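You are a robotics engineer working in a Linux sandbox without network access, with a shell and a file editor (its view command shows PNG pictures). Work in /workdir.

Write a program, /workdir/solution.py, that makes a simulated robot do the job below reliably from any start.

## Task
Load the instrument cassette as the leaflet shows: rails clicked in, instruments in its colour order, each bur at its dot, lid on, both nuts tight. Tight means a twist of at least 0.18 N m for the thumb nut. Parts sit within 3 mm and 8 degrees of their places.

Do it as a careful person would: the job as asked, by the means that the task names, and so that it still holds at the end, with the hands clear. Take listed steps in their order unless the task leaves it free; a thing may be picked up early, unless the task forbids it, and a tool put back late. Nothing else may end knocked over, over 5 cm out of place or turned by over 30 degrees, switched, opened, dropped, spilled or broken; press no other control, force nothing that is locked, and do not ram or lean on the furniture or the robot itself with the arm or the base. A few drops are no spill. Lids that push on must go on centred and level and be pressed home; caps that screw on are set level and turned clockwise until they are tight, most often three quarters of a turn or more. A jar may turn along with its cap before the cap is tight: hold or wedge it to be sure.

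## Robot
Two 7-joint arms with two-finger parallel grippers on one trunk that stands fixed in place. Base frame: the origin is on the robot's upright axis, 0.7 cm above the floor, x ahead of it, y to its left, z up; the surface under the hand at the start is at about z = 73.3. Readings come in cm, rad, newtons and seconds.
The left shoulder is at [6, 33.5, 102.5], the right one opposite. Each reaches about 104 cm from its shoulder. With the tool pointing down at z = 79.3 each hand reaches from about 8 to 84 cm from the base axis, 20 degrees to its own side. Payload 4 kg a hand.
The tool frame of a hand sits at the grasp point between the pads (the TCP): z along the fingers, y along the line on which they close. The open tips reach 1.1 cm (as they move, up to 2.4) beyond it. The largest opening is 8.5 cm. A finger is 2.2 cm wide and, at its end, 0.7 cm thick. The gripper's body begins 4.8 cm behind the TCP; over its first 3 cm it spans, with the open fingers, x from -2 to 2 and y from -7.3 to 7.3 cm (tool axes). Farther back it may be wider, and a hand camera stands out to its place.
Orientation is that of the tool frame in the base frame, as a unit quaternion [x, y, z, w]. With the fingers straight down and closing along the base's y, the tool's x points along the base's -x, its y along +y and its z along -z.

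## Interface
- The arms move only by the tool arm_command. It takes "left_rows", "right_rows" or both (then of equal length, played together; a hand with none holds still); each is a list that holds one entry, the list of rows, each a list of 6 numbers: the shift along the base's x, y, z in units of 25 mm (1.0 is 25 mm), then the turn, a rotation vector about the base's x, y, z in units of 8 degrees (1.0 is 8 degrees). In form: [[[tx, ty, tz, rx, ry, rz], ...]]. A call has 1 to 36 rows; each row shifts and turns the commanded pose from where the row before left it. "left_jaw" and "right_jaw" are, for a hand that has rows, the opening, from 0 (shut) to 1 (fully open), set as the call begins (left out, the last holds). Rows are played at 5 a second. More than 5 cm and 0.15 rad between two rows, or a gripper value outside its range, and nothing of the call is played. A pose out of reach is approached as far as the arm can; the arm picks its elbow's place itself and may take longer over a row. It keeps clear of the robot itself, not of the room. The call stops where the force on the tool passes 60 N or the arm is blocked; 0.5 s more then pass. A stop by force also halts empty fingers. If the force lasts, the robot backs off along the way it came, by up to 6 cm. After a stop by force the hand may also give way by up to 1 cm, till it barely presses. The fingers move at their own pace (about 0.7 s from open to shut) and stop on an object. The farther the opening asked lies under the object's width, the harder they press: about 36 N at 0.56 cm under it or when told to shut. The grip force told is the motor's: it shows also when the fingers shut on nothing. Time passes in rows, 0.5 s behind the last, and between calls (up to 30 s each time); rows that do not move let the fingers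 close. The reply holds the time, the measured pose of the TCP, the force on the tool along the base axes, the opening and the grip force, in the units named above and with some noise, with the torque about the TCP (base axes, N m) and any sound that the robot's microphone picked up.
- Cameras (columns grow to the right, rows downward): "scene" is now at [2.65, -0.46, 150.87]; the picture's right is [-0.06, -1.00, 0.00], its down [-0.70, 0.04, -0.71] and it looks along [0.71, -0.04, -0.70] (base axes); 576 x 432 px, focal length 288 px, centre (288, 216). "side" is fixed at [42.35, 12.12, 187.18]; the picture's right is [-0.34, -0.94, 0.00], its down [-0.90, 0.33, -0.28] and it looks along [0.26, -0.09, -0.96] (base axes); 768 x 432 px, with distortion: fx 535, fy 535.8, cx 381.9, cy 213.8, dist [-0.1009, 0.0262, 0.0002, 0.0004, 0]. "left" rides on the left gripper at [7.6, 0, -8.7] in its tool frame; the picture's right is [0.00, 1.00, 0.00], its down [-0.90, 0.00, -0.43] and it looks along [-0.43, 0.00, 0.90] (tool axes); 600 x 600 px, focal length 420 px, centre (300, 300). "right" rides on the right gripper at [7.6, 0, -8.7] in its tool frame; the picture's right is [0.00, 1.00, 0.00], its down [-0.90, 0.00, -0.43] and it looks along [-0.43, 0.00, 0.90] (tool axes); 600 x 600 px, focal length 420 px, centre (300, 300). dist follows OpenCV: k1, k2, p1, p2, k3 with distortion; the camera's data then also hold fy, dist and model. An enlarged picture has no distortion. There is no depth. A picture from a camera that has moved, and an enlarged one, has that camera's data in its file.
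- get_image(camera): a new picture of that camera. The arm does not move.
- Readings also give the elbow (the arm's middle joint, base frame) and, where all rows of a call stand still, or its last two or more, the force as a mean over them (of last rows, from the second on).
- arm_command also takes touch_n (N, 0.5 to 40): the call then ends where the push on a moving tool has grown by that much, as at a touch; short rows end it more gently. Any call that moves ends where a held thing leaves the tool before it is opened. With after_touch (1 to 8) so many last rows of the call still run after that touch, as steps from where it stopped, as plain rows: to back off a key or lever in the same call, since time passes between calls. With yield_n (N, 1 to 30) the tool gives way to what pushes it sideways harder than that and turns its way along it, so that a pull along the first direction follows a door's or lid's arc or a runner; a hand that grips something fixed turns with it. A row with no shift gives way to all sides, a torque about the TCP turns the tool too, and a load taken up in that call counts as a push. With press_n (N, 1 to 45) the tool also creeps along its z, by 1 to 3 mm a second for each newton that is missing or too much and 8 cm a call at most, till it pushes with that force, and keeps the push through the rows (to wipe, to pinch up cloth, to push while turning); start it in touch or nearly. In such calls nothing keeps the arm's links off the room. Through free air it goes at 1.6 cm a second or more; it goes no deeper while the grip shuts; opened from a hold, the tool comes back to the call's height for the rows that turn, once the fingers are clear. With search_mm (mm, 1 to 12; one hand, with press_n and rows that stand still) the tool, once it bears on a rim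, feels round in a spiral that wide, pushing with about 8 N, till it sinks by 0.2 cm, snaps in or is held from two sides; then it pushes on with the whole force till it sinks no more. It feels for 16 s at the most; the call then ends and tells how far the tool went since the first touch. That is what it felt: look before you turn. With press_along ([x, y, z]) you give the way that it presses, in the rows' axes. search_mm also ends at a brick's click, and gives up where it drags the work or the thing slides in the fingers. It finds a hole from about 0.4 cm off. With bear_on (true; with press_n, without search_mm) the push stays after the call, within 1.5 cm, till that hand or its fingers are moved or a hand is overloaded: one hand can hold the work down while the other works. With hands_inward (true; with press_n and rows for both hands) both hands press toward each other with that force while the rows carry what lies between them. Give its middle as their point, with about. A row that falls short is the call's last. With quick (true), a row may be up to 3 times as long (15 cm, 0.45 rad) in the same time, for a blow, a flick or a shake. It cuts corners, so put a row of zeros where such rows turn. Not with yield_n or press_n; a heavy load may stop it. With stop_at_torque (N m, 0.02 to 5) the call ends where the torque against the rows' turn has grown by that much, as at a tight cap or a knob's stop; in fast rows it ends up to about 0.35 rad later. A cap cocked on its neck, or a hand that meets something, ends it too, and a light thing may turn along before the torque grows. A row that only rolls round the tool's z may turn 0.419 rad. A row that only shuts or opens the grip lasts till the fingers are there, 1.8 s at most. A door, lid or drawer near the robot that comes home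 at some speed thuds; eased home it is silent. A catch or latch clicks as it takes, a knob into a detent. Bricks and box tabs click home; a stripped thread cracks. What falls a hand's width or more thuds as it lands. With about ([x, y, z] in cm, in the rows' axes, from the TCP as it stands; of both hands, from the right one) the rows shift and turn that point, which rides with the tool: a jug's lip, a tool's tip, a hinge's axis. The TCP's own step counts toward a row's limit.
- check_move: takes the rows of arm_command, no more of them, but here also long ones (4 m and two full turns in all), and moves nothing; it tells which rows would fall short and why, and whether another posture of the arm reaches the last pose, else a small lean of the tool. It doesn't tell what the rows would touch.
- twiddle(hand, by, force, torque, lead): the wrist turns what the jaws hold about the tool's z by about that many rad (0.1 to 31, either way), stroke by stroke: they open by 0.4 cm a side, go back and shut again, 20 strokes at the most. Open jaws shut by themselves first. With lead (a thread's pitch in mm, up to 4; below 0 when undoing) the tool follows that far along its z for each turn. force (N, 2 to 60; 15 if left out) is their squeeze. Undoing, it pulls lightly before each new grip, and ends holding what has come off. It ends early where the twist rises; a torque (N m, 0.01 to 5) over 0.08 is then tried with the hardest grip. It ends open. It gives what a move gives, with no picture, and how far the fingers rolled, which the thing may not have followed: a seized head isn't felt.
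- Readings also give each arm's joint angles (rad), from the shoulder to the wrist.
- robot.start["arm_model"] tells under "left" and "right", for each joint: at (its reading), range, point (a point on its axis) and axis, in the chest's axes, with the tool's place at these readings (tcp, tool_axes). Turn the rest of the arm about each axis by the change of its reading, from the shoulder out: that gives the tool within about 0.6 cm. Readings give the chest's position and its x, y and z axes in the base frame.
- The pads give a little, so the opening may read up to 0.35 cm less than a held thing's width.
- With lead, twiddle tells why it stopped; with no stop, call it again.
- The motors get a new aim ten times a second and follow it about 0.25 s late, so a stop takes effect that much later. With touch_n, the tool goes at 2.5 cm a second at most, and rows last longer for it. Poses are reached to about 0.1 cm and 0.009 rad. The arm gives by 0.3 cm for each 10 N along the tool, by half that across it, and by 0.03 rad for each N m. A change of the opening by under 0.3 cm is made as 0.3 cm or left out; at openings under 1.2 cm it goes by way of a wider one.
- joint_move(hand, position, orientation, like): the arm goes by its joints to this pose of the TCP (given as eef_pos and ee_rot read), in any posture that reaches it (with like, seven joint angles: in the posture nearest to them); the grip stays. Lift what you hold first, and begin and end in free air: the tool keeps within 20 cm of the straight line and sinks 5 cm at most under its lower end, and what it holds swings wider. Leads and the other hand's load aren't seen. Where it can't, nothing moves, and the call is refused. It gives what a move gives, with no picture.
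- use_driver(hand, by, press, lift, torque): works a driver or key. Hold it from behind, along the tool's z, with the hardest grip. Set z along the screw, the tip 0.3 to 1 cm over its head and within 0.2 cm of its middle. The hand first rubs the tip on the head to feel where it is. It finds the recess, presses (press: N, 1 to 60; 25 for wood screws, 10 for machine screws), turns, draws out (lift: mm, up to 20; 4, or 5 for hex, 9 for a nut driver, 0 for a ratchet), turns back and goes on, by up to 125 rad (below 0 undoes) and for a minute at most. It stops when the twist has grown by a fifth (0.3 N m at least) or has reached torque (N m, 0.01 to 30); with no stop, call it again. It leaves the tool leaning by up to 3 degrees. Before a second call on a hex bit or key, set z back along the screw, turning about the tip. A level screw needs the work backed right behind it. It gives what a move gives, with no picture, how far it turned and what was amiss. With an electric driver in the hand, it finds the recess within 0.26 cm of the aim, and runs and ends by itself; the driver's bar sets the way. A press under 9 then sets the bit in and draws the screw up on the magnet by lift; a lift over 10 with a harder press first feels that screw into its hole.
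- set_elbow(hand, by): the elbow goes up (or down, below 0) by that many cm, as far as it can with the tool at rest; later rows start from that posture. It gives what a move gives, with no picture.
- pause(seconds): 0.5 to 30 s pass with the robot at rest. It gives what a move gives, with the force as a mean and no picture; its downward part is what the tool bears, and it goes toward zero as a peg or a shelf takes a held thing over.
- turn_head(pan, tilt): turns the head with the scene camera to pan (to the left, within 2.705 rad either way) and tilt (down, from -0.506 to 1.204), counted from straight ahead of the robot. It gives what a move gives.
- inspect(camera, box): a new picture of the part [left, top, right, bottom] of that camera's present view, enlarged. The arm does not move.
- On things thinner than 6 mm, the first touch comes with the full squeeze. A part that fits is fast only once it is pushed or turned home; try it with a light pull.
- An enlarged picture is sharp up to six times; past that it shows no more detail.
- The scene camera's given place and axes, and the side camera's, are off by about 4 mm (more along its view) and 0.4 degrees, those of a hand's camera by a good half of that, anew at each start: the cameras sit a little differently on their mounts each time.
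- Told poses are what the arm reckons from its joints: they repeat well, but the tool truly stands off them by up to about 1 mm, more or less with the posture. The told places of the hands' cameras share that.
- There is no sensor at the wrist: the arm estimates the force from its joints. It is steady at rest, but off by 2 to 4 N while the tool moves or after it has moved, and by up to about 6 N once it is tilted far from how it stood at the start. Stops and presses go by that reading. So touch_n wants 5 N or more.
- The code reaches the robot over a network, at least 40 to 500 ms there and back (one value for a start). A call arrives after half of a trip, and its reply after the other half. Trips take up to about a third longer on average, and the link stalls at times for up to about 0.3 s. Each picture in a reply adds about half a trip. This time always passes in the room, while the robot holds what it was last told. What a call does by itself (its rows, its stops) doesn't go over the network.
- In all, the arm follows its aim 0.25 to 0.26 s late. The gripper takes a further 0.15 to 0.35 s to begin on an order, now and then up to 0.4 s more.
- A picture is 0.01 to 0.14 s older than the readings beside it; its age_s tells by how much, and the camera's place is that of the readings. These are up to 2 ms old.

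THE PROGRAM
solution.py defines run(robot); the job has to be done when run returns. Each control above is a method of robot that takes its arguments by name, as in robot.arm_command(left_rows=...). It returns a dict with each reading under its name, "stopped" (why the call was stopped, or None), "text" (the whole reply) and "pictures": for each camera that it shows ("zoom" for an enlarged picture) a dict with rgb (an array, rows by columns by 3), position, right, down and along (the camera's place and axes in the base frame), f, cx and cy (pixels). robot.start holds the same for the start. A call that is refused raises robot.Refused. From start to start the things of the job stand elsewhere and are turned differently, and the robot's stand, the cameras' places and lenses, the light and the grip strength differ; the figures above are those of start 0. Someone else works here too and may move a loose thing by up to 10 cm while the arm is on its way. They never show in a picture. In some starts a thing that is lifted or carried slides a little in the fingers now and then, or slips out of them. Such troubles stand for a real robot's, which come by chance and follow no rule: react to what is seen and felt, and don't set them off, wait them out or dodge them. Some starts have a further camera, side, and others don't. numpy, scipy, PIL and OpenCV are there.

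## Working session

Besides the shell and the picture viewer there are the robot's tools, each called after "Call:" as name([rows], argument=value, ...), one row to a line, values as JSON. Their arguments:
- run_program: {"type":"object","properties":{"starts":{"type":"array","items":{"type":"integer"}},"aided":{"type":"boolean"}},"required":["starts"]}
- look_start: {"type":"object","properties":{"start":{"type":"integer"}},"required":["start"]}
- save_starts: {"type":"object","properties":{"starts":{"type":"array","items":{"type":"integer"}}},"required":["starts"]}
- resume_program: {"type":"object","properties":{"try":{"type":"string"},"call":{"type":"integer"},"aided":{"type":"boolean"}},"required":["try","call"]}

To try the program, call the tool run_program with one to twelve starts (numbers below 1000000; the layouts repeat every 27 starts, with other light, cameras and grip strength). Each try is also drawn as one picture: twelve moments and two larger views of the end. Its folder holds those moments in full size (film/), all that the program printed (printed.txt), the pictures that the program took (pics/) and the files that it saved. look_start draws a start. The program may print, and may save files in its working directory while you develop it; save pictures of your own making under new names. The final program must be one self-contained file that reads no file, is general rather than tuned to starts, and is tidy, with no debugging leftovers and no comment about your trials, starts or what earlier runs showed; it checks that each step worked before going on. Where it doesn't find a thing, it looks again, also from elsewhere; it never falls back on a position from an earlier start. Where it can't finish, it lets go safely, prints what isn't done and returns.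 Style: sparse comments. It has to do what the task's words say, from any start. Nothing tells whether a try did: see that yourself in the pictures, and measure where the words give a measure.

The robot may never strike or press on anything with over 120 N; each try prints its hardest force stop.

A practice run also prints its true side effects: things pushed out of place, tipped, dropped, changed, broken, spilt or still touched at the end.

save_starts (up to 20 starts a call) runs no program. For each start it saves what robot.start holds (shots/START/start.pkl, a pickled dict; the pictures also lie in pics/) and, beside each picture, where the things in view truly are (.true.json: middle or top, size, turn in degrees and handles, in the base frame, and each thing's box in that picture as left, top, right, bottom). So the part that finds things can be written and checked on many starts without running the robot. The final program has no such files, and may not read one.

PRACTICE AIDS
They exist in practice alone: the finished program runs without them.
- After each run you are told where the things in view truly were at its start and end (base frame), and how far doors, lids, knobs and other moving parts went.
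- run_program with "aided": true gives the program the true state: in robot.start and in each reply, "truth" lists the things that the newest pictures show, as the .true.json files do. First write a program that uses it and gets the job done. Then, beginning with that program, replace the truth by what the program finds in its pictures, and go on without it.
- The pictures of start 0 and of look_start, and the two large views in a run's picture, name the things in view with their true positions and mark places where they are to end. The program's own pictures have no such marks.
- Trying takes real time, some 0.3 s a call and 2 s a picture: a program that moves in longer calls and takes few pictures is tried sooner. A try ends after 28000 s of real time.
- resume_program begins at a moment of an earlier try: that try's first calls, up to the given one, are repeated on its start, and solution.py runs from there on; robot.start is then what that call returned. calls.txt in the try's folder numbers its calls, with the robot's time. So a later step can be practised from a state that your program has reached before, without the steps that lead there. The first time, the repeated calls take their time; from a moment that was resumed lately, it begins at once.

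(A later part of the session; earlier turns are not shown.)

```bash
cd /workdir && cat src/c_vision.py src/d_arm.py
```

```text
# ---------------------------------------------------------------- vision

# Bounds of hue, saturation and value, once the table top has been scaled to white.
COLOURS = {
    'teal': (170, 196, .35, 1, .1, 2), 'blue': (208, 232, .3, 1, .15, 2), 'green': (95, 130, .22, 1, .15, 2),
    'purple': (255, 295, .18, 1, .2, 2), 'red': (-8, 7, .42, 1, .3, 2), 'orange': (19, 30, .57, 1, .55, 2),
    'yellow': (43, 56, .48, 1, .45, 2), 'gold': (37, 50, .55, 1, .35, 2), 'pink': (322, 352, .22, .6, .4, 2),
    'brown': (6, 19, .38, .75, .2, .9), 'wood': (24, 40, .2, .65, .25, 2), 'black': (-99, 459, 0, .4, 0, .38),
    'grey': (-99, 459, 0, .3, .4, .88), 'white': (-99, 459, 0, .16, .8, 2), 'steel': (-99, 459, 0, .3, .15, 2),
    'any': (-99, 459, 0, 1, 0, 2), 'mark': (-99, 459, 0, 1, 0, 2),
}
RANDOM = np.random.default_rng(0)


def likeness(rgb, colour):
    """How much each pixel looks like the colour, from 0 to 1."""
    low, high = np.float32(COLOURS[colour]).reshape(3, 2).T
    off = cv2.cvtColor(rgb, cv2.COLOR_RGB2HSV) - (low + high) / 2
    off[..., 0] = (off[..., 0] + 180) % 360 - 180
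    return np.clip(1 + ((high - low) / 2 - abs(off)) / np.float32([4, .08, .12]), 0, 1).min(-1) * (rgb[..., 0] > 0)


def table_colour(picture):
    pixels = picture['rgb'][::4, ::4].reshape(-1, 3).astype(float)
    return np.median(pixels[(np.ptp(pixels, axis=1) < .2 * pixels.max(1)) & (pixels.max(1) > 90)], axis=0)


class View:
    """A picture with its camera, and the shapes that may stand in the way."""

    def __init__(self, picture, white, blockers=()):
        axes = np.transpose([picture[key] for key in ('right', 'down', 'along')])
        self.pose = frame(Rotation.from_matrix(axes), picture['position'])
        self.focal, self.centre = picture['f'], np.array([picture['cx'], picture['cy']]) - .5
        self.rgb = cv2.GaussianBlur(np.float32((picture['rgb'] + 1.) / white), (0, 0), .8)
        self.rgb /= np.clip(np.percentile(self.rgb[::8, ::8].max(2), 65), .7, 1.3)
        self.blockers = list(blockers)

    @property
    def eye(self):
        return self.pose[:3, 3]

    def project(self, points):
        local = apply(inv(self.pose), points)
        return self.focal * local[..., :2] / np.maximum(local[..., 2:], .1) + self.centre

    def scale(self, point):
        """Pixels per cm at that point."""
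        return self.focal / norm(point - self.eye)

    def sample(self, pixels, image=None):
        return cv2.remap(self.rgb if image is None else image, np.float32(pixels), None, cv2.INTER_LINEAR)

    def shows(self, points, blockers=()):
        pixels = self.project(points)
        shown = ((pixels > 5) & (pixels < np.array(self.rgb.shape[1::-1]) - 6)).all(1)
        for shape, pose in [*self.blockers, *blockers]:
            shown &= ~shape.hides(pose, self.eye, points)
        return shown

    def without(self, things):
        """A copy in which the hands and these shapes are blacked out."""
        view = copy.copy(self)
        view.rgb = self.rgb.copy()
        for shape, pose in [*self.blockers, *things]:
            for _, corners in shape.pieces:
                if apply(inv(self.pose) @ pose, corners)[:, 2].min() > 3:
                    cv2.fillConvexPoly(view.rgb, cv2.convexHull(np.int32(self.project(apply(pose, corners)))), 0)
        return view

    def moved(self, motion):
        view = copy.copy(self)
        view.pose, view.blockers = motion @ self.pose, [(shape, motion @ pose) for shape, pose in self.blockers]
        return view

    def flatten(self, plane, reach, scale):
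        """The picture laid on the plane: rows run along its x, columns along its y, from -reach on."""
        steps = np.array([[0, 1 / scale, -reach], [1 / scale, 0, -reach], [0, 0, 0], [0, 0, 1]])
        lens = np.array([[self.focal, 0, self.centre[0], 0], [0, self.focal, self.centre[1], 0], [0, 0, 1, 0]])
        return cv2.warpPerspective(self.rgb, lens @ inv(self.pose) @ plane @ steps, (int(2 * reach * scale),) * 2,
                                   flags=cv2.WARP_INVERSE_MAP | cv2.INTER_LINEAR)

    def footprint(self, height):
        """The level frame at which the camera looks, and about how far around it the picture goes."""
        ray = self.pose[:3, :3] @ [*(np.array(self.rgb.shape[1::-1]) / 2 - self.centre) / self.focal, 1]
        depth = (height - self.eye[2]) / ray[2]
        return shift(*self.eye + depth * ray), .62 * depth * self.rgb.shape[1] / self.focal

    def outline(self, shape, pose, blockers):
        """Visible points on the shape's outline, with their outward normals and colours."""
        body = np.zeros(self.rgb.shape[:2], np.uint8)
        spacing = max(3, shape.radius * self.scale(pose[:3, 3]) / 40)
        parts = []
        for colour, corners in shape.pieces:
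            if colour:
                corners = apply(pose, corners)
                pixels = self.project(corners)
                ring = cv2.convexHull(np.float32(pixels), returnPoints=False)[:, 0]
                cv2.fillConvexPoly(body, np.int32(pixels[ring].round()), 1)
                ring = np.r_[ring, ring[0]]
                steps = np.diff(pixels[ring], axis=0)
                run = np.r_[0, np.cumsum(norm(steps, axis=1))]
                ticks = np.arange(0, .999 * run[-1], max(spacing, run[-1] / 500))
                parts.append((np.transpose([np.interp(ticks, run, c) for c in corners[ring].T]),
                              unit(steps[np.searchsorted(run, ticks, 'right') - 1])[:, ::-1] * (1, -1),
                              [colour] * len(ticks)))
        points, normals, colours = map(np.concatenate, zip(*parts))
        free = (self.sample([self.project(points) + 2.5 * normals], body)[0] == 0) | (colours == 'mark')
        keep = free & self.shows(points, blockers)
        return points[keep], normals[keep], colours[keep]

    def tint(self, point, radius):
        """The median colour around a point."""
        around = np.transpose(every(*[np.linspace(-.7, .7, 7) * radius * self.scale(point)] * 2))
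        return np.median(self.sample([self.project([point]) + around]), axis=1, keepdims=True)

    def edges(self, points, normals, colours, span):
        """Along each normal: edges with the colour on their inside, and the same less if it goes on outside."""
        lines = self.project(points)[:, None] + np.arange(-span, span + 1)[:, None] * normals[:, None]
        aside = 1.5 * normals[:, None, ::-1] * (1, -1)
        left, right = self.sample(lines + aside), self.sample(lines - aside)
        rgb = (left + right + self.sample(lines)) / 3
        across, along = norm(np.gradient(rgb, axis=1), axis=2), norm(left - right, axis=2) / 3
        strength = np.maximum(across - .7 * along - .004, 0) / (across + .02)
        strength *= across >= ndimage.maximum_filter1d(across, 3)
        like = np.zeros_like(strength)
        for colour in set(colours):
            like[colours == colour] = likeness(rgb[colours == colour], 'steel' if colour in ('grey', 'white') else colour)
        strength *= .1 + .9 * np.maximum(np.roll(like, 2, 1), np.roll(like, 5, 1))
        return strength, strength * (1 - .6 * np.roll(like, -3, 1))


def fit(shape, pose, views, spread, axes=None, blockers=()):
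    """The pose near this one whose outline lies best on the views' edges, and the share of it that does.

    spread holds the likely shifts along, and turns about, the axes of a frame (the shape's own if none).
    """
    axes = pose @ shift(*shape.middle) if axes is None else axes
    spread, best, share = np.array(spread, float), np.zeros(6), 0

    def motion(step):
        return axes @ nudge(step * spread) @ inv(axes)

    for width in (1, .3, .08):
        moves = [motion(best + .01 * step) @ inv(motion(best)) for step in np.eye(6)]
        seen = [(view, *view.outline(shape, motion(best) @ pose, blockers)) for view in views]
        seen = [entry for entry in seen if len(entry[1]) > 5]
        if not seen:
            return pose, 0
        slopes = np.float32(np.hstack([
            [((view.project(apply(move, points)) - view.project(points)) * normals).sum(1) * 100 for move in moves]
            for view, points, normals, _ in seen]))
        sway = norm(slopes, axis=0) * width
        span = int(min(3 * sway.max(), 150)) + 10
        found, merit = map(np.vstack, zip(*(view.edges(*outline, span) for view, *outline in seen)))
        merit[:, :6] = merit[:, -6:] = 0
        starts = np.int32(np.arange(len(merit)) * merit.shape[1])

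        def look_up(table, steps):
            return table.take(starts + np.clip(np.float32(steps) @ slopes + span + .5, 0, 2 * span).astype(np.int32))

        cloud = np.vstack([np.zeros(6), RANDOM.normal(size=(int(600 + 2400 * width), 6)) * width])
        for generation in range(7):
            blur = int(max(3, .5 * np.median(sway) * .7 ** generation)) | 1
            table = ndimage.uniform_filter1d(ndimage.maximum_filter1d(merit, blur), blur)
            score = look_up(table, cloud).mean(1) - .003 * ((best + cloud) ** 2).sum(1)
            elite = cloud[np.argsort(-score)[:50]]
            a, b, c = elite[RANDOM.integers(50, size=(3, 450))]
            cloud = np.vstack([elite, a + (b - c) * RANDOM.uniform(.1, .7, (450, 1))])
        best = best + elite[0]
        slack = int(max(1.5, .04 * seen[0][0].scale(pose[:3, 3])) + .5)
        share = np.minimum(look_up(ndimage.maximum_filter1d(found, 2 * slack + 1), elite[:1]) / .3, 1).mean()
    return motion(best) @ pose, share


def find_dots(view, plane, reach):
    """Round dark dots on the plane, as points in space."""
    scale = 20
    grey = cv2.GaussianBlur(np.log(view.flatten(plane, reach, scale).mean(2) + .05), (0, 0), .09 * scale)
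    gx, gy = np.gradient(grey)
    (xx, xy), yy = np.gradient(gx), np.gradient(gy, axis=1)
    mean, skew = (xx + yy) / 2, np.hypot((xx - yy) / 2, xy)
    i, j = np.nonzero((mean == ndimage.maximum_filter(mean, 9)) & (mean > .01) & (skew < .25 * mean))
    places = np.c_[i - gx[i, j] / xx[i, j], j - gy[i, j] / yy[i, j]] / scale - reach
    return apply(plane, np.c_[places, 0 * i])


def fit_grid(view, pose, height, reach=13):
    """The pose of a thing that bears the dot grid at that height, or None.

    Of the ways in which the grid covers the dots equally well, the one nearest to the given pose is taken.
    """
    plane = pose @ shift(0, 0, height)
    dots = find_dots(view, plane, reach)
    places = apply(inv(plane), dots) @ [1, 1j, 0]
    pairs = cKDTree(dots).query_pairs(1.2 * DOT_PITCH, output_type='ndarray')
    links = places[pairs[:, 0]] - places[pairs[:, 1]]
    if len(links) < 25:
        return None
    way = np.exp(1j * np.angle((links ** 4).sum()) / 4)
    even = (abs(np.angle((links / way) ** 4)) < .5) & (abs(abs(links) / np.median(abs(links)) - 1) < .1)
    dots = dots[np.unique(pairs[even])]
    if len(dots) < 25:
        return None
    pixels = view.project(dots)
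    dots = view.eye + (dots - view.eye) * DOT_PITCH / abs(links[even]).mean()
    crowd = cKDTree(dots).query_ball_point(dots, 2.5, return_length=True)
    seed = dots[np.argmax(crowd - norm(dots - plane[:3, 3], axis=1))]
    start = lattice = shift(*seed - plane[:3, 3]) @ plane @ turn('z', np.angle(way, deg=True))
    for radius, slack in ((2.5, .2), (5, .2), (9, .15), (22, .12), (22, .05)):
        eye, local = apply(inv(lattice), [view.eye]), apply(inv(lattice), dots)
        local = eye + (local - eye) * eye[:, 2:] / (eye - local)[:, 2:]
        cells = np.round(local / DOT_PITCH)
        used = (norm(local - cells * DOT_PITCH, axis=1) < slack) & (norm(local, axis=1) < radius)

        def errors(step):
            seen = view.project(apply(start @ nudge(step), cells[used] * DOT_PITCH))
            return np.r_[(seen - pixels[used]).ravel(), step * (.1, .1, .5, .5, .5, .1)]

        lattice = start @ nudge(least_squares(errors, np.zeros(6), loss='soft_l1', f_scale=.3).x)
    if used.sum() < 25:
        return None
    quarter, i, j = every((0, 90, 180, 270), np.arange(-12.5, 13), np.arange(-12.5, 13))
    options = lattice @ shift(i * DOT_PITCH, j * DOT_PITCH, -height) @ turn('z', quarter)
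    halves = np.where(quarter[:, None] % 180, DOT_COUNT[::-1], DOT_COUNT) / 2
    covered = (abs(cells[used, None, :2] - np.c_[i, j]) < halves).all(2).sum(0)
    distance, angle = apart(options, pose)
    return options[np.argmax(covered - np.minimum(2 * distance, 1.5) - .02 * distance - .005 * angle)]


def spot_patches(view, shape, height):
    """Level frames on the patches that have about the shape's colour and size, x along their length."""
    scale, colour = 8, shape.pieces[0][0]
    size = np.ptp(np.vstack([points for c, points in shape.pieces if c == colour]), axis=0).max()
    plane, reach = view.footprint(height)
    mask = np.uint8(likeness(view.flatten(plane, reach, scale), colour) > .5)
    mask = cv2.morphologyEx(cv2.medianBlur(mask, 3), cv2.MORPH_OPEN, np.ones((3, 3)))
    spots = []
    for contour in cv2.findContours(mask, cv2.RETR_EXTERNAL, cv2.CHAIN_APPROX_SIMPLE)[0]:
        (y, x), sides, angle = cv2.minAreaRect(contour)
        length, width = max(sides) / scale, min(sides) / scale
        if .65 * size < length < size + 3 and .5 < width < 4.5:
            yaw = (90 if sides[0] > sides[1] else 0) - angle
            spots.append(plane @ shift(x / scale - reach, y / scale - reach, 0) @ turn('z', yaw))
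    return spots


def spot_burs(view, shape, height):
    """Level frames on what looks most like this bur lying down, x from its shank to its head."""
    scale, colour, radius = 16, shape.pieces[0][0], shape.halves[0, 0] - .03
    plane, reach = view.footprint(height)
    spots = []
    for yaw in np.arange(0, 180, 7.5):
        turned = plane @ turn('z', yaw)
        flat = view.flatten(turned, reach, scale)
        along, across = (np.sqrt(cv2.transform(cv2.Sobel(flat, -1, *order, scale=1 / 8) ** 2, np.ones((1, 3))))
                         for order in ((0, 1), (1, 0)))
        edge = cv2.dilate(np.maximum(across - along - .004, 0) / (across + .03), np.ones((1, 3)))
        sides, body = cv2.blur(edge, (1, scale + 1)), cv2.blur(likeness(flat, colour), (9, 15))

        def at(image, x, y):
            return np.roll(image, (-round(x * scale), -round(y * scale)), (0, 1))

        for way in (1, -1):
            score = at(body, .9 * way, 0) ** 3 * (1 - .7 * at(sides, -2.6 * way, 0))
            for side in (1, -1):
                score *= at(sides, .9 * way, radius * side) * np.sqrt(
                    at(sides, -.4 * way, .15 * side) * at(sides, -1.1 * way, .15 * side) + .01)
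            for _ in range(3):
                i, j = np.unravel_index(score.argmax(), score.shape)
                spots.append((score[i, j], turned @ shift(i / scale - reach, j / scale - reach, 0)
                              @ turn('z', 90 - 90 * way)))
                score[max(i - scale, 0):i + scale, max(j - scale, 0):j + scale] = 0
    best = []
    for score, spot in sorted(spots, key=lambda entry: -entry[0]):
        if score > .002 and len(best) < 4 and all(apart(spot, other)[0] > 1 for other in best):
            best.append(spot)
    return best


# ---------------------------------------------------------------- the arms

UPPER_ARM, FOREARM, HAND_LENGTH = 42.08, 31.43, 30.95
NEAREST, FARTHEST = 30, 72.8
CAMERA = shift(7.6, 0, -8.7) @ turn('y', -25.5) @ turn('z', 90)
ELBOW_ROOM = 13                                   # least distance between the two arms' centre lines
TRUNK_ROOM = 18                                   # how far elbow and wrist should stay from the robot's axis
SCATTER = np.array([.05, .05, .05, .3, .3, .3])   # how far a move ends off its aim by mere chance
STILL = [0.] * 6


class Camera:
    def __init__(self, cell, name, arm=None):
        self.cell, self.name, self.arm = cell, name, arm
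        self.white = self.whole = None
        self.correction = np.eye(4)

    def look(self, target=None, size=None):
        """A view of everything, or an enlarged one of so many cm around the target."""
        if target is None:
            picture = self.cell.call('get_image', camera=self.name)['pictures'][self.name]
        else:
            whole = copy.copy(self.whole or self.look())
            if self.arm:
                whole.pose = self.arm.tool @ CAMERA
            full = np.array(whole.rgb.shape[1::-1])
            half = full / 2 * np.clip(size * whole.scale(target) / full[0], 1 / 6, .99)
            centre = np.clip(whole.project([target])[0], half, full - half)
            picture = self.cell.call('inspect', camera=self.name,
                                     box=np.r_[centre - half, centre + half].tolist())['pictures']['zoom']
        if self.white is None:
            self.white = table_colour(picture)
        view = View(picture, self.white, [arm.obstacles()[0] for arm in self.cell.arms])
        view.pose = view.pose @ self.correction
        if target is None:
            self.whole = view
        return view


class Arm:
    """Kinematics and motion of one arm."""

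    def __init__(self, cell, name):
        self.cell, self.name = cell, name
        self.side = 1 if name == 'left' else -1
        self.signs = np.array([-1, 1, 1, 1, 1, 1, 1] if name == 'left' else [1, 1, -1, 1, -1, 1, -1])
        self.shoulder = np.array([6, 33 * self.side, 0]) + cell.readings['chest position']
        self.home = shift(*self.shoulder + (32, 15 * self.side, -2)) @ turn('z', 25 * self.side) @ DOWN
        self.aim = self.tool
        self.held = self.grip = None
        self.shunned = []                         # goals with which the part in work has come to no good end
        self.camera = Camera(cell, name, self)

    def reading(self, key):
        return np.array(self.cell.readings[f'{self.name}_{key}'])

    @property
    def tool(self):
        return frame(Rotation.from_quat(self.reading('ee_rot')), self.reading('eef_pos'))

    @property
    def joints(self):
        return self.reading('joint angles') * self.signs

    @property
    def opening(self):
        return float(self.reading('gripper_width'))

    @property
    def other(self):
        return next(arm for arm in self.cell.arms if arm is not self)

    def bodies(self):
        """The shapes that move with the tool, and their poses in its frame."""
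        return [(gripper(self.opening), np.eye(4))] + ([(self.held.shape, self.grip)] if self.held else [])

    def wrist(self, poses):
        return poses[..., :3, 3] - HAND_LENGTH * poses[..., :3, 2] - self.shoulder

    def links(self, joints):
        pose = shift(*self.shoulder)
        for axis, angle, length in zip('zyzyzyz', np.degrees(joints).T, (0, UPPER_ARM, 0, FOREARM, 0, HAND_LENGTH, 0)):
            pose = pose @ turn(axis, angle) @ shift(0, 0, length)
            yield pose

    def forward(self, joints):
        return [*self.links(joints)][-1] @ turn('z', 180)

    def skeleton(self, joints):
        """Points along the arm's centre line."""
        ends = np.stack([link[..., :3, 3] for link in self.links(joints)], -2)[..., ::2, None, :]
        points = ends[..., :-1, :, :] + np.diff(ends, axis=-3) * np.linspace(.125, 1, 8)[:, None]
        return points.reshape(*joints.shape[:-1], -1, 3)

    def room(self, joints, others):
        """How near each of these postures comes to the other arm in any of its."""
        return cKDTree(self.other.skeleton(others).reshape(-1, 3)).query(self.skeleton(joints))[0].min(-1)

    def posture(self, poses):
        """The easiest joint angles for each pose and their strain, infinite when out of reach."""
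        swivel, flip = every(np.linspace(-.9, .9, 7), (1, -1))
        wrist = self.wrist(poses)[:, None]
        reach = norm(wrist, axis=-1)
        span, along = np.clip(reach, NEAREST, FARTHEST), unit(wrist)
        bend = np.arccos((span ** 2 - UPPER_ARM ** 2 - FOREARM ** 2) / (2 * UPPER_ARM * FOREARM))
        rise = np.arccos((span ** 2 + UPPER_ARM ** 2 - FOREARM ** 2) / (2 * span * UPPER_ARM))[..., None]
        above = unit(UP - along[..., 2:] * along)
        elbow = along * np.cos(rise) + np.sin(rise) * (
            np.cos(swivel)[:, None] * above + np.sin(swivel)[:, None] * np.cross(along, above))
        q = np.zeros(elbow.shape[:2] + (7,))
        q[..., 0], q[..., 1], q[..., 3] = np.arctan2(elbow[..., 1], elbow[..., 0]), np.arccos(elbow[..., 2]), bend

        def pair(i):
            return (turn('z', np.degrees(q[..., i])) @ turn('y', np.degrees(q[..., i + 1])))[..., :3, :3]

        upper = pair(0)
        forearm = ((along * span[..., None] - UPPER_ARM * elbow)[..., None, :] @ upper)[..., 0, :]
        q[..., 2] = np.arctan2(forearm[..., 1], forearm[..., 0])
        rest = (upper @ pair(2)).swapaxes(-1, -2) @ (poses[:, None, :3, :3] * (-1, -1, 1))
        q[..., 4] = np.arctan2(flip * rest[..., 1, 2], flip * rest[..., 0, 2])
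        q[..., 5] = flip * np.arccos(np.clip(rest[..., 2, 2], -1, 1))
        q[..., 6] = np.arctan2(flip * rest[..., 2, 1], -flip * rest[..., 2, 0])
        excess = np.maximum(0, abs(q) - (2.5, 1.9, 2.5, 2.2, 2.4, 1.65, 2.5))
        strain = swivel ** 2 + .2 * q[..., 2] ** 2 + .15 * q[..., 4] ** 2 + 25 * (excess ** 2).sum(-1)
        strain += 20 * np.maximum(0, .35 - q[..., 1]) ** 2 + .1 * np.maximum(0, reach - 70) ** 2
        for joint in (wrist, UPPER_ARM * elbow):
            strain += (np.maximum(0, TRUNK_ROOM - norm((self.shoulder + joint)[..., :2], axis=-1)) / 6) ** 2
        best = np.arange(len(q)), strain.argmin(1)
        strain = np.where((abs(reach - span)[:, 0] < .01) & (strain[best] < 3), strain[best], np.inf)
        for pose in self.shunned:
            distance, angle = apart(poses, pose)
            strain += 2 * np.exp(-(distance / 10) ** 2 - (angle / 25) ** 2)
        return q[best], strain

    def clearance(self, poses, obstacles, bodies=None):
        gaps = np.full(len(poses), np.inf)
        for (shape, offset), obstacle in itertools.product(bodies or self.bodies(), obstacles):
            gaps = np.minimum(gaps, shape.gap(poses @ offset, *obstacle))
        return gaps

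    def aloft(self, poses):
        """The poses lifted to where hand and load pass over everything on the table."""
        lowest = np.min([shape.lowest(poses @ offset) for shape, offset in self.bodies()], axis=0)
        poses = raised(poses, np.maximum(0, self.cell.travel_height - lowest))
        wrist = self.wrist(poses)
        level = np.sqrt(np.maximum(np.clip(norm(wrist, axis=1), NEAREST, FARTHEST + .4) ** 2 - wrist[:, 2] ** 2, 1))
        poses[:, :2, 3] += unit(wrist[:, :2]) * level[:, None] - wrist[:, :2]
        return poses

    def route(self, goal):
        """A path that is nearly straight in the joints and bends toward home where it must."""
        last, home = self.posture(np.array([goal, self.home]))[0]
        t = np.linspace(0, 1, 40)[:, None]
        for detour in (0, .3, .6, 1):
            joints = (1 - t) * self.joints + t * last
            joints += detour * 4 * t * (1 - t) * (home - joints)
            path = self.forward(joints)
            for end, wanted, weight in ((0, self.aim, 1 - t), (-1, goal, t)):
                error = Rotation.from_matrix(wanted[:3, :3] @ path[end, :3, :3].T).as_rotvec()
                path[:, :3, :3] = Rotation.from_rotvec(weight * error).as_matrix() @ path[:, :3, :3]
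                path[:, :3, 3] += weight * (wanted[:3, 3] - path[end, :3, 3])
            path = self.aloft(path)
            gaps = self.clearance(path, self.cell.tall_things() + self.other.obstacles())
            if gaps.min() >= min(2, gaps[0], gaps[-1]) - .3:
                break
        return np.array([*path, goal]), joints

    def obstacles(self):
        return [(shape, self.tool @ offset) for shape, offset in self.bodies()]

    def rows(self, path, pace):
        path = np.array([self.aim, *path])
        lengths, angles = apart(path[1:], path[:-1])
        clock = np.r_[0, np.cumsum(np.maximum(lengths / pace, angles / min(8, 2 + 4 * pace)) + 1e-6)]
        ticks = np.linspace(0, clock[-1], int(clock[-1]) + 2)
        turns = Slerp(clock, Rotation.from_matrix(path[:, :3, :3]))(ticks)
        places = np.transpose([np.interp(ticks, clock, path[:, i, 3]) for i in range(3)])
        return np.c_[np.diff(places, axis=0) / 2.5, (turns[1:] * turns[:-1].inv()).as_rotvec(degrees=True) / 8].tolist()

    def command(self, rows, **options):
        """Plays the rows and tells whether a touch ended them."""
        for first in range(0, len(rows), 36):
            reply = self.cell.call('arm_command', **{f'{self.name}_rows': [rows[first:first + 36]]}, **options)
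            if reply['stopped'] or 'out of reach' in reply['text']:
                self.aim = self.tool
                if 'as much as was asked' in (reply['stopped'] or ''):
                    return True
                raise Setback(reply['stopped'] or f'the {self.name} arm does not reach there')
        return False

    def push(self, *path, pace=.2, **options):
        """Aims along the path; the arm gives where it meets something."""
        rows, self.aim = self.rows(path, pace), path[-1]
        return self.command(rows + [STILL] * int(min(3, 1 + pace)), **options)

    def move(self, *path, pace=1.5, **options):
        """Goes through free air. What it misses by is made up for in the next move."""
        self.push(*path, pace=pace, **options)
        miss = inv(self.aim) @ self.tool
        miss = np.r_[miss[:3, 3], Rotation.from_matrix(miss[:3, :3]).as_rotvec(degrees=True)]
        self.aim = self.aim @ nudge(miss - np.clip(miss / 2, -SCATTER, SCATTER))
        if norm(miss[:3]) > 1.5 or norm(miss[3:]) > 5:
            raise Setback(f'the {self.name} arm was held up')

    def press(self, force):
        """Pushes down till the force is reached, and eases off."""
        start = self.aim
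        if not self.push(raised(start, -force / 9), pace=.25, touch_n=force):
            self.push(start, pace=.8)

    def twiddle(self, radians):
        """Turns a nut clockwise along its thread; tells whether it came to a stop."""
        reply = self.cell.call('twiddle', hand=self.name, by=radians, lead=THREAD_PITCH, torque=1.4 * TIGHT, force=25)
        self.aim = self.tool
        return bool(reply['stopped'])

    def travel(self, goal, opening=None):
        path, joints = self.route(goal)
        self.cell.last_goal = self, goal
        if goal is not self.home and (self.clearance(path[10:], self.other.obstacles()).min() < 2
                                      or self.room(joints, self.other.joints).min() < ELBOW_ROOM):
            self.other.travel(self.other.home)
            path = self.route(goal)[0]
        self.move(*path, pace=3 if self.held else 4.5, **self.jaw(opening))

    def jaw(self, opening):
        return {} if opening is None else {f'{self.name}_jaw': float(np.clip(opening / FULL_OPENING, 0, 1))}

    def set_opening(self, opening):
        self.command([STILL] * (3 + int(abs(opening - self.opening) / 2.5)), **self.jaw(opening))

    def rise(self):
        self.move(raised(self.aim, 1), self.aloft(raised(self.aim, 2)[None])[0])
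```

```bash
cd /workdir && cat src/e_parts.py src/g_plan.py
```

```text
# ---------------------------------------------------------------- how each part is held and seated

GRASP = np.dtype([('pose', float, (4, 4)), ('width', float), ('opening', float), ('give', float), ('cost', float)])
ALL_ROUND = np.arange(0, 360, 15)


def grasps(pinches, width, opening, give, cost):
    """Grasps in a part's frame. A pinch lies between the fingertips; give is how much higher it may be taken."""
    table = np.zeros(len(pinches), GRASP)
    table['pose'] = pinches @ shift(0, 0, -fingertip(width))
    table['width'], table['opening'], table['give'], table['cost'] = width, opening, give, cost
    return table


def from_above(width, opening, floor, give, places=(0,), yaws=(0, 180), leans=(0, 10, 20, 30, 40), cost=0):
    """Grasps of an upright part that reach down to that height on it."""
    x, yaw, lean = every(places, yaws, np.union1d(leans, np.negative(leans)))
    height = floor + 1.1 * abs(np.sin(np.radians(lean)))
    return grasps(shift(x, 0, height) @ turn('z', yaw) @ turn('y', lean) @ DOWN, width, opening, give,
                  cost + abs(x) / 3 + (lean / 25) ** 2)


def from_aside(radius, height, opening, give, slants=(0, 20, 28, 36, 44), cost=0):
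    """Grasps of a round part lying down. Slanted ones take it with the pads' lower corners."""
    roll, way, slant = every(ALL_ROUND, (1, -1), np.union1d(slants, np.negative(slants)))
    slide = .62 * way * np.sign(slant) * (radius < 1)
    depth = (radius - (1.1 - abs(slide)) * abs(np.sin(np.radians(slant)))) / np.cos(np.radians(slant))
    pinches = shift(0, 0, height) @ turn('z', roll) @ turn('y', way * (90 - slant)) @ DOWN @ shift(slide, 0, depth)
    return grasps(pinches, 2 * radius, opening, give, cost + (slant / 50) ** 2)


class Thing:
    def __init__(self, name, shape, pose=None):
        self.name, self.shape, self.pose = name, shape, pose

    @property
    def centre(self):
        return apply(self.pose, [self.shape.middle])[0]


class Part(Thing):
    """Something to be loaded. Its seat is its final pose in the cassette's frame."""

    long_axis = 0                                 # which of its own axes that is
    lies = np.eye(4)[None]                        # the ways in which it may be found lying
    rests = np.eye(4)[None]                       # the ways in which it may be put down, best first
    symmetries = np.eye(4)[None]
    spread = (.3, .3, .6, 12, 4, 2)               # how far a first guess of its pose may be off
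    least_share = .6                              # the share of its outline that a picture must show
    entry = .4                                    # how far over its seat it is still free
    let_go = 0                                    # how far over its seat the fingers may have to leave it
    leeway = .2                                   # how far over its seat it may seem to be when it is home
    force = 40                                    # the push, in N, that takes it home
    locks = False                                 # whether it must be heard or felt to be fast
    press_at = (0,)                               # where along its length it is pushed
    rolls = False                                 # whether a fingertip can roll it out of a corner
    snug = False                                  # its grasps are made to just fit inside the cassette's rim

    def __init__(self, name, shape, seat=None):
        super().__init__(name, shape)
        self.seat, self.seated = seat, False

    def tidy(self, pose):
        """Of the poses that look the same, the one that the grasps are written for."""
        return pose


class Rail(Part):
    lies = turn('x', np.arange(-135, 181, 45))
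    rests = turn('x', [0, 90, -90])
    symmetries = turn('z', [0, 180])
    locks, press_at = True, (-3.4, 3.4)

    def __init__(self, name, y):
        super().__init__(name, RAIL, shift(RAIL_X, y, FLOOR))
        x, side, yaw = every((0, -NOTCH_PITCH, NOTCH_PITCH), (1, -1), (1, -1))
        in_notches = (shift(x, -.6 * side, 1.8) @ turn('x', 45 * side) @ turn('z', 90 * yaw) @ DOWN
                      @ shift(-.4 * side * yaw, 0, .8))
        flat = from_above(1.8, 2.8, -.45, .4, places=(0, -3, 3), cost=1)
        self.grasps = np.concatenate([from_above(1.2, 2.2, .7, .2, places=(0, -1.1, 1.1, -3.4, 3.4)),
                                      grasps(in_notches, 3.45, 3.78, .15, 1 + abs(x) / 2), flat, flat])
        rolls = np.repeat(shift(0, 0, .9) @ self.rests[1:], len(flat), axis=0)
        self.grasps['pose'][-len(rolls):] = rolls @ self.grasps['pose'][-len(rolls):]


class Block(Part):
    lies = turn('z', [0, 180] * 4) @ turn('x', np.repeat([0, 90, 180, 270], 2))
    entry, snug, press_at = .5, True, (-3.5, 3.5)

    def __init__(self):
        super().__init__('bur block', BLOCK, shift(5.8, -.4, FLOOR) @ turn('z', 90))
        self.grasps = from_above(2.2, 3.2, .75, .2, places=(0, -2, 2, -4, 4))


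class Instrument(Part):
    spread = (.3, .3, .6, 0, 3, 2)
    entry, force, snug, rolls = 1.1, 25, True, True

    def __init__(self, colour):
        super().__init__(f'{colour} instrument', instrument(colour))
        self.colour = colour
        self.grasps = from_above(1, 2, -.4, .15, places=(0, -1.5, 1.5))

    def tidy(self, pose):
        along = pose[:3, 0] * (1 if pose[1, 0] > 0 else -1)
        return shift(*pose[:3, 3]) @ turn('z', heading(along)) @ turn('y', -np.degrees(np.arcsin(along[2])))


class Round(Part):
    long_axis, rolls = 2, True
    symmetries = turn('z', ALL_ROUND)

    def tidy(self, pose):
        tilt = np.degrees(np.arccos(np.clip(pose[2, 2], -1, 1)))
        return shift(*pose[:3, 3]) @ turn('z', heading(pose[:3, 2])) @ turn('y', tilt)


class Bur(Round):
    lies, rests = turn('y', [83, 92, 103]), turn('y', [90])
    spread, least_share = (.15, .15, .7, 0, 5, 5), .72
    entry, let_go, force = 1.2, .4, 15

    def __init__(self, colour):
        super().__init__(f'{colour} bur', BURS[colour])
        self.colour = colour
        head, radius = self.shape.pieces[0][1], self.shape.halves[0, 0]
        widest = head[head[:, 0] > radius - .065, 2].mean()
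        roll, way, slide = every(ALL_ROUND, (90, -90), (0, -.5, .5))
        by_its_ends = shift(0, 0, 1.77) @ turn('z', roll) @ turn('x', way) @ shift(slide, 0, .4)
        self.grasps = np.concatenate([
            from_above(2 * radius, 2 * radius + 1, 2, .3, yaws=ALL_ROUND),
            from_aside(radius, widest, 2 * radius + 1, .3),
            from_aside(radius, widest, 2 * radius + .4, .3, cost=1),
            from_aside(.15, .55, 1.25, .06, slants=(0, 8, 20), cost=2),
            grasps(by_its_ends, 3.5, 4.3, .3, 3 + abs(slide))])


class Lid(Part):
    entry, leeway, force = STUD_TOP - RIM, .4, 15

    def __init__(self):
        super().__init__('lid', LID, shift(0, 0, RIM))
        self.grasps = np.concatenate([from_above(1.4, 3, LID_TOP + .3, 0, yaws=(90, 270)),
                                      from_above(5, 6.4, LID_TOP + .3, 0, cost=.5)])


class Nut(Round):
    lies = turn('y', [0, 77, -77, 180])
    rests = turn('y', [0, 90])
    spread = (.4, .4, 1, 3, 3, 5)
    entry, let_go, locks = 1.6, .4, True

    def __init__(self, name, y):
        super().__init__(name, NUT, shift(0, y, RIM + .3))
        self.grasps = np.concatenate([from_above(2.5, 3.6, 3, 0, yaws=ALL_ROUND, leans=(0,)),
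                                      from_aside(1.25, 3.4, 3.6, .8, cost=1)])


# ---------------------------------------------------------------- choosing grasps

MARGIN, HOVER, RELEASE = .12, 2.5, .4


@dataclass
class Plan:
    cost: float
    arm: Arm
    grasp: np.void
    tool: np.ndarray                              # where the hand takes the part
    goal: np.ndarray                              # where the part goes
    final: bool = True                            # whether that is its seat


class Planner:
    def __init__(self, cell, part):
        self.cell, self.part = cell, part
        self.obstacles = cell.obstacles(part, cell.cassette if part.snug else None)

    def clear(self, tools, opening, margin=MARGIN):
        hand, tools = gripper(opening), raised(tools, MARGIN + .01)
        free = hand.lowest(tools) > self.cell.table + margin
        for obstacle in self.obstacles:
            free[free] = hand.gap(tools[free], *obstacle) > margin
        return free

    @staticmethod
    def effort(arm, tools):
        lean = np.degrees(np.arccos(np.clip(-tools[:, 2, 2], -1, 1)))
        effort = (lean / 55) ** 4 + np.maximum(0, -arm.side * tools[:, 1, 3] / 25) ** 2
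        possible = (lean < 72) & (norm(arm.wrist(tools), axis=1) < FARTHEST)
        effort[~possible] = np.inf
        effort[possible] += arm.posture(tools[possible])[1]
        return effort

    def picks(self, arm, pose):
        """The grasps by which the arm can take the part at that pose, each as deep as it goes."""
        table = self.part.grasps.copy()
        tools = pose @ table['pose']
        table['cost'] += self.effort(arm, tools) + 8 * tools[:, 2, 1] ** 2
        pending, done = np.isfinite(table['cost']) & (abs(tools[:, 2, 1]) < .6), np.zeros(len(table), bool)
        for share in (0, .25, .5, .75, 1):
            for opening in np.unique(table['opening'][pending]):
                tried = np.flatnonzero(pending & (table['opening'] == opening))
                higher = raised(tools[tried], share * table['give'][tried])
                free = self.clear(higher, opening)
                table['pose'][tried[free]] = inv(pose) @ higher[free]
                table['cost'][tried[free]] += 2 * share ** 2
                pending[tried[free]], done[tried[free]] = False, True
        return table[done]

    def prospects(self, pose):
        """How well the part can be taken at that pose: up to 1 for each kind of grasp."""
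        picks = np.concatenate([self.picks(arm, pose) for arm in self.cell.arms])
        return sum(1 / (1 + picks['cost'][picks['width'] == width].min()) for width in np.unique(picks['width']))

    def carry(self, arm, pose, picks, goals, coaxial=False):
        """The best way of taking the part by one of the picks and letting go of it at one of the goals."""
        if coaxial:
            picks = picks[picks['pose'][:, 2, 2] < -.999]
        pick, goal = every(np.arange(len(picks)), np.arange(len(goals)))
        tools = goals[goal] @ picks['pose'][pick]
        costs = picks['cost'][pick] + self.effort(arm, tools)
        order = np.argsort(costs)[:np.isfinite(costs).sum()]
        for first in range(0, len(order), 40):
            batch = order[first:first + 40]
            widths, free = picks['width'][pick[batch]], np.zeros(len(batch), bool)
            for width in np.unique(widths):
                free[widths == width] = self.clear(tools[batch[widths == width]], width + RELEASE)
            if free.any():
                i = batch[free][0]
                return Plan(costs[i], arm, picks[pick[i]], pose @ picks['pose'][pick[i]], goals[goal[i]])
        return None

    def direct(self, pose):
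        """The best plan that takes the part from that pose to its seat."""
        part = self.part
        goals = raised(self.cell.cassette.pose @ part.seat, part.let_go) @ part.symmetries
        plans = [self.carry(arm, pose, self.picks(arm, pose), goals, isinstance(part, Nut)) for arm in self.cell.arms]
        return min(filter(None, plans), key=lambda plan: plan.cost, default=None)

    def free_places(self):
        """Bare places of the table in front of the work, nearest first."""
        cell, radius = self.cell, self.part.shape.radius
        front = min(board.centre[0] for board in cell.boards) - 16 - radius
        x, y = every((front, front - 3), cell.cassette.centre[1] + np.arange(-30, 31, 10))
        places = shift(x, y, cell.table)
        room = Shape((None, box(radius + 1, radius + 1, (0, 3))))
        for obstacle in cell.obstacles(self.part):
            places = places[room.gap(places, *obstacle) > 0]
        places = places[np.unique(places[:, 1, 3], return_index=True)[1]]
        return sorted(places, key=lambda place: apart(place, self.part.pose)[0] + apart(place, cell.cassette.pose)[0])

    def staged(self, pose):
        """The best plan that puts the part down where it can then be taken to its seat."""
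        part, best = self.part, None
        picks = [(arm, self.picks(arm, pose)) for arm in self.cell.arms]
        for place in self.free_places():
            for (rank, rest), yaw in itertools.product(enumerate(part.rests), ALL_ROUND[::3]):
                resting = turn('z', yaw) @ rest @ shift(*-part.shape.middle)
                resting = place @ raised(resting, -part.shape.lowest(resting))
                goals = resting @ (part.symmetries if isinstance(part, Round) else np.eye(4)[None])
                plans = [self.carry(arm, pose, table, raised(goals, .05)) for arm, table in picks]
                plan = min(filter(None, plans), key=lambda plan: plan.cost, default=None)
                if plan and (not best or plan.cost + rank < best.cost):
                    onward = self.direct(resting)
                    plan.cost += rank + 2 + (onward.cost if onward else 50 - 5 * self.prospects(resting))
                    plan.final = False
                    best = plan if not best or plan.cost < best.cost else best
            if best and best.cost < 30:
                break
        return best

    def best(self):
        plans = [self.direct(self.part.pose)]
        if not plans[0] or plans[0].cost > 4:
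            plans.append(self.staged(self.part.pose))
        return min(filter(None, plans), key=lambda plan: plan.cost, default=None)

    def stroke(self):
        """The arm, and the two ends of a stroke of its shut fingers, that rolls the part toward the open."""
        part, options = self.part, []
        radius = part.shape.halves[0, 1]
        top = shift(*apply(part.pose, part.shape.centres)[0] + radius * UP) @ turn('z', heading(part.pose[:3, part.long_axis]))
        lead, along, yaw, lean = every(np.arange(-.3, .5, .1), (0, -.4, .4), (0, 180), (0, -15, 15, -30, 30, -40, 40))
        for arm, way in itertools.product(self.cell.arms, (1, -1)):
            def rolled(pose, distance):
                return top @ shift(0, way * distance, 0) @ inv(top) @ pose

            distance = lead + .6
            starts = (top @ shift(along, -way * lead, 0) @ turn('z', yaw) @ turn('y', lean) @ DOWN
                      @ shift(-.8 * np.sign(lean), 0, -fingertip(0)))
            ends = rolled(starts, 2 * distance)
            costs = self.effort(arm, starts) + abs(along) + abs(lean) / 30 - 2 * distance
            costs[~(self.clear(starts, 0, .03) & self.clear(ends, 0, .03))] = np.inf
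            track = rolled(raised(part.pose, .4), np.array([.5, 1, 1.5, 2]))
            free = np.cumprod(np.min([part.shape.gap(track, *obstacle) for obstacle in self.obstacles], axis=0) > -.1)
            costs -= free.sum() + 3 * max(clear and self.prospects(raised(pose, -.4)) for clear, pose in zip(free, track))
            options.append((costs.min(), arm, starts[costs.argmin()], ends[costs.argmin()]))
        cost, *stroke = min(options, key=lambda option: option[0])
        if not part.rolls or abs(part.pose[2, part.long_axis]) > .7 or np.isinf(cost):
            raise Setback(f'there is no way to grip the {part.name}')
        return stroke
```

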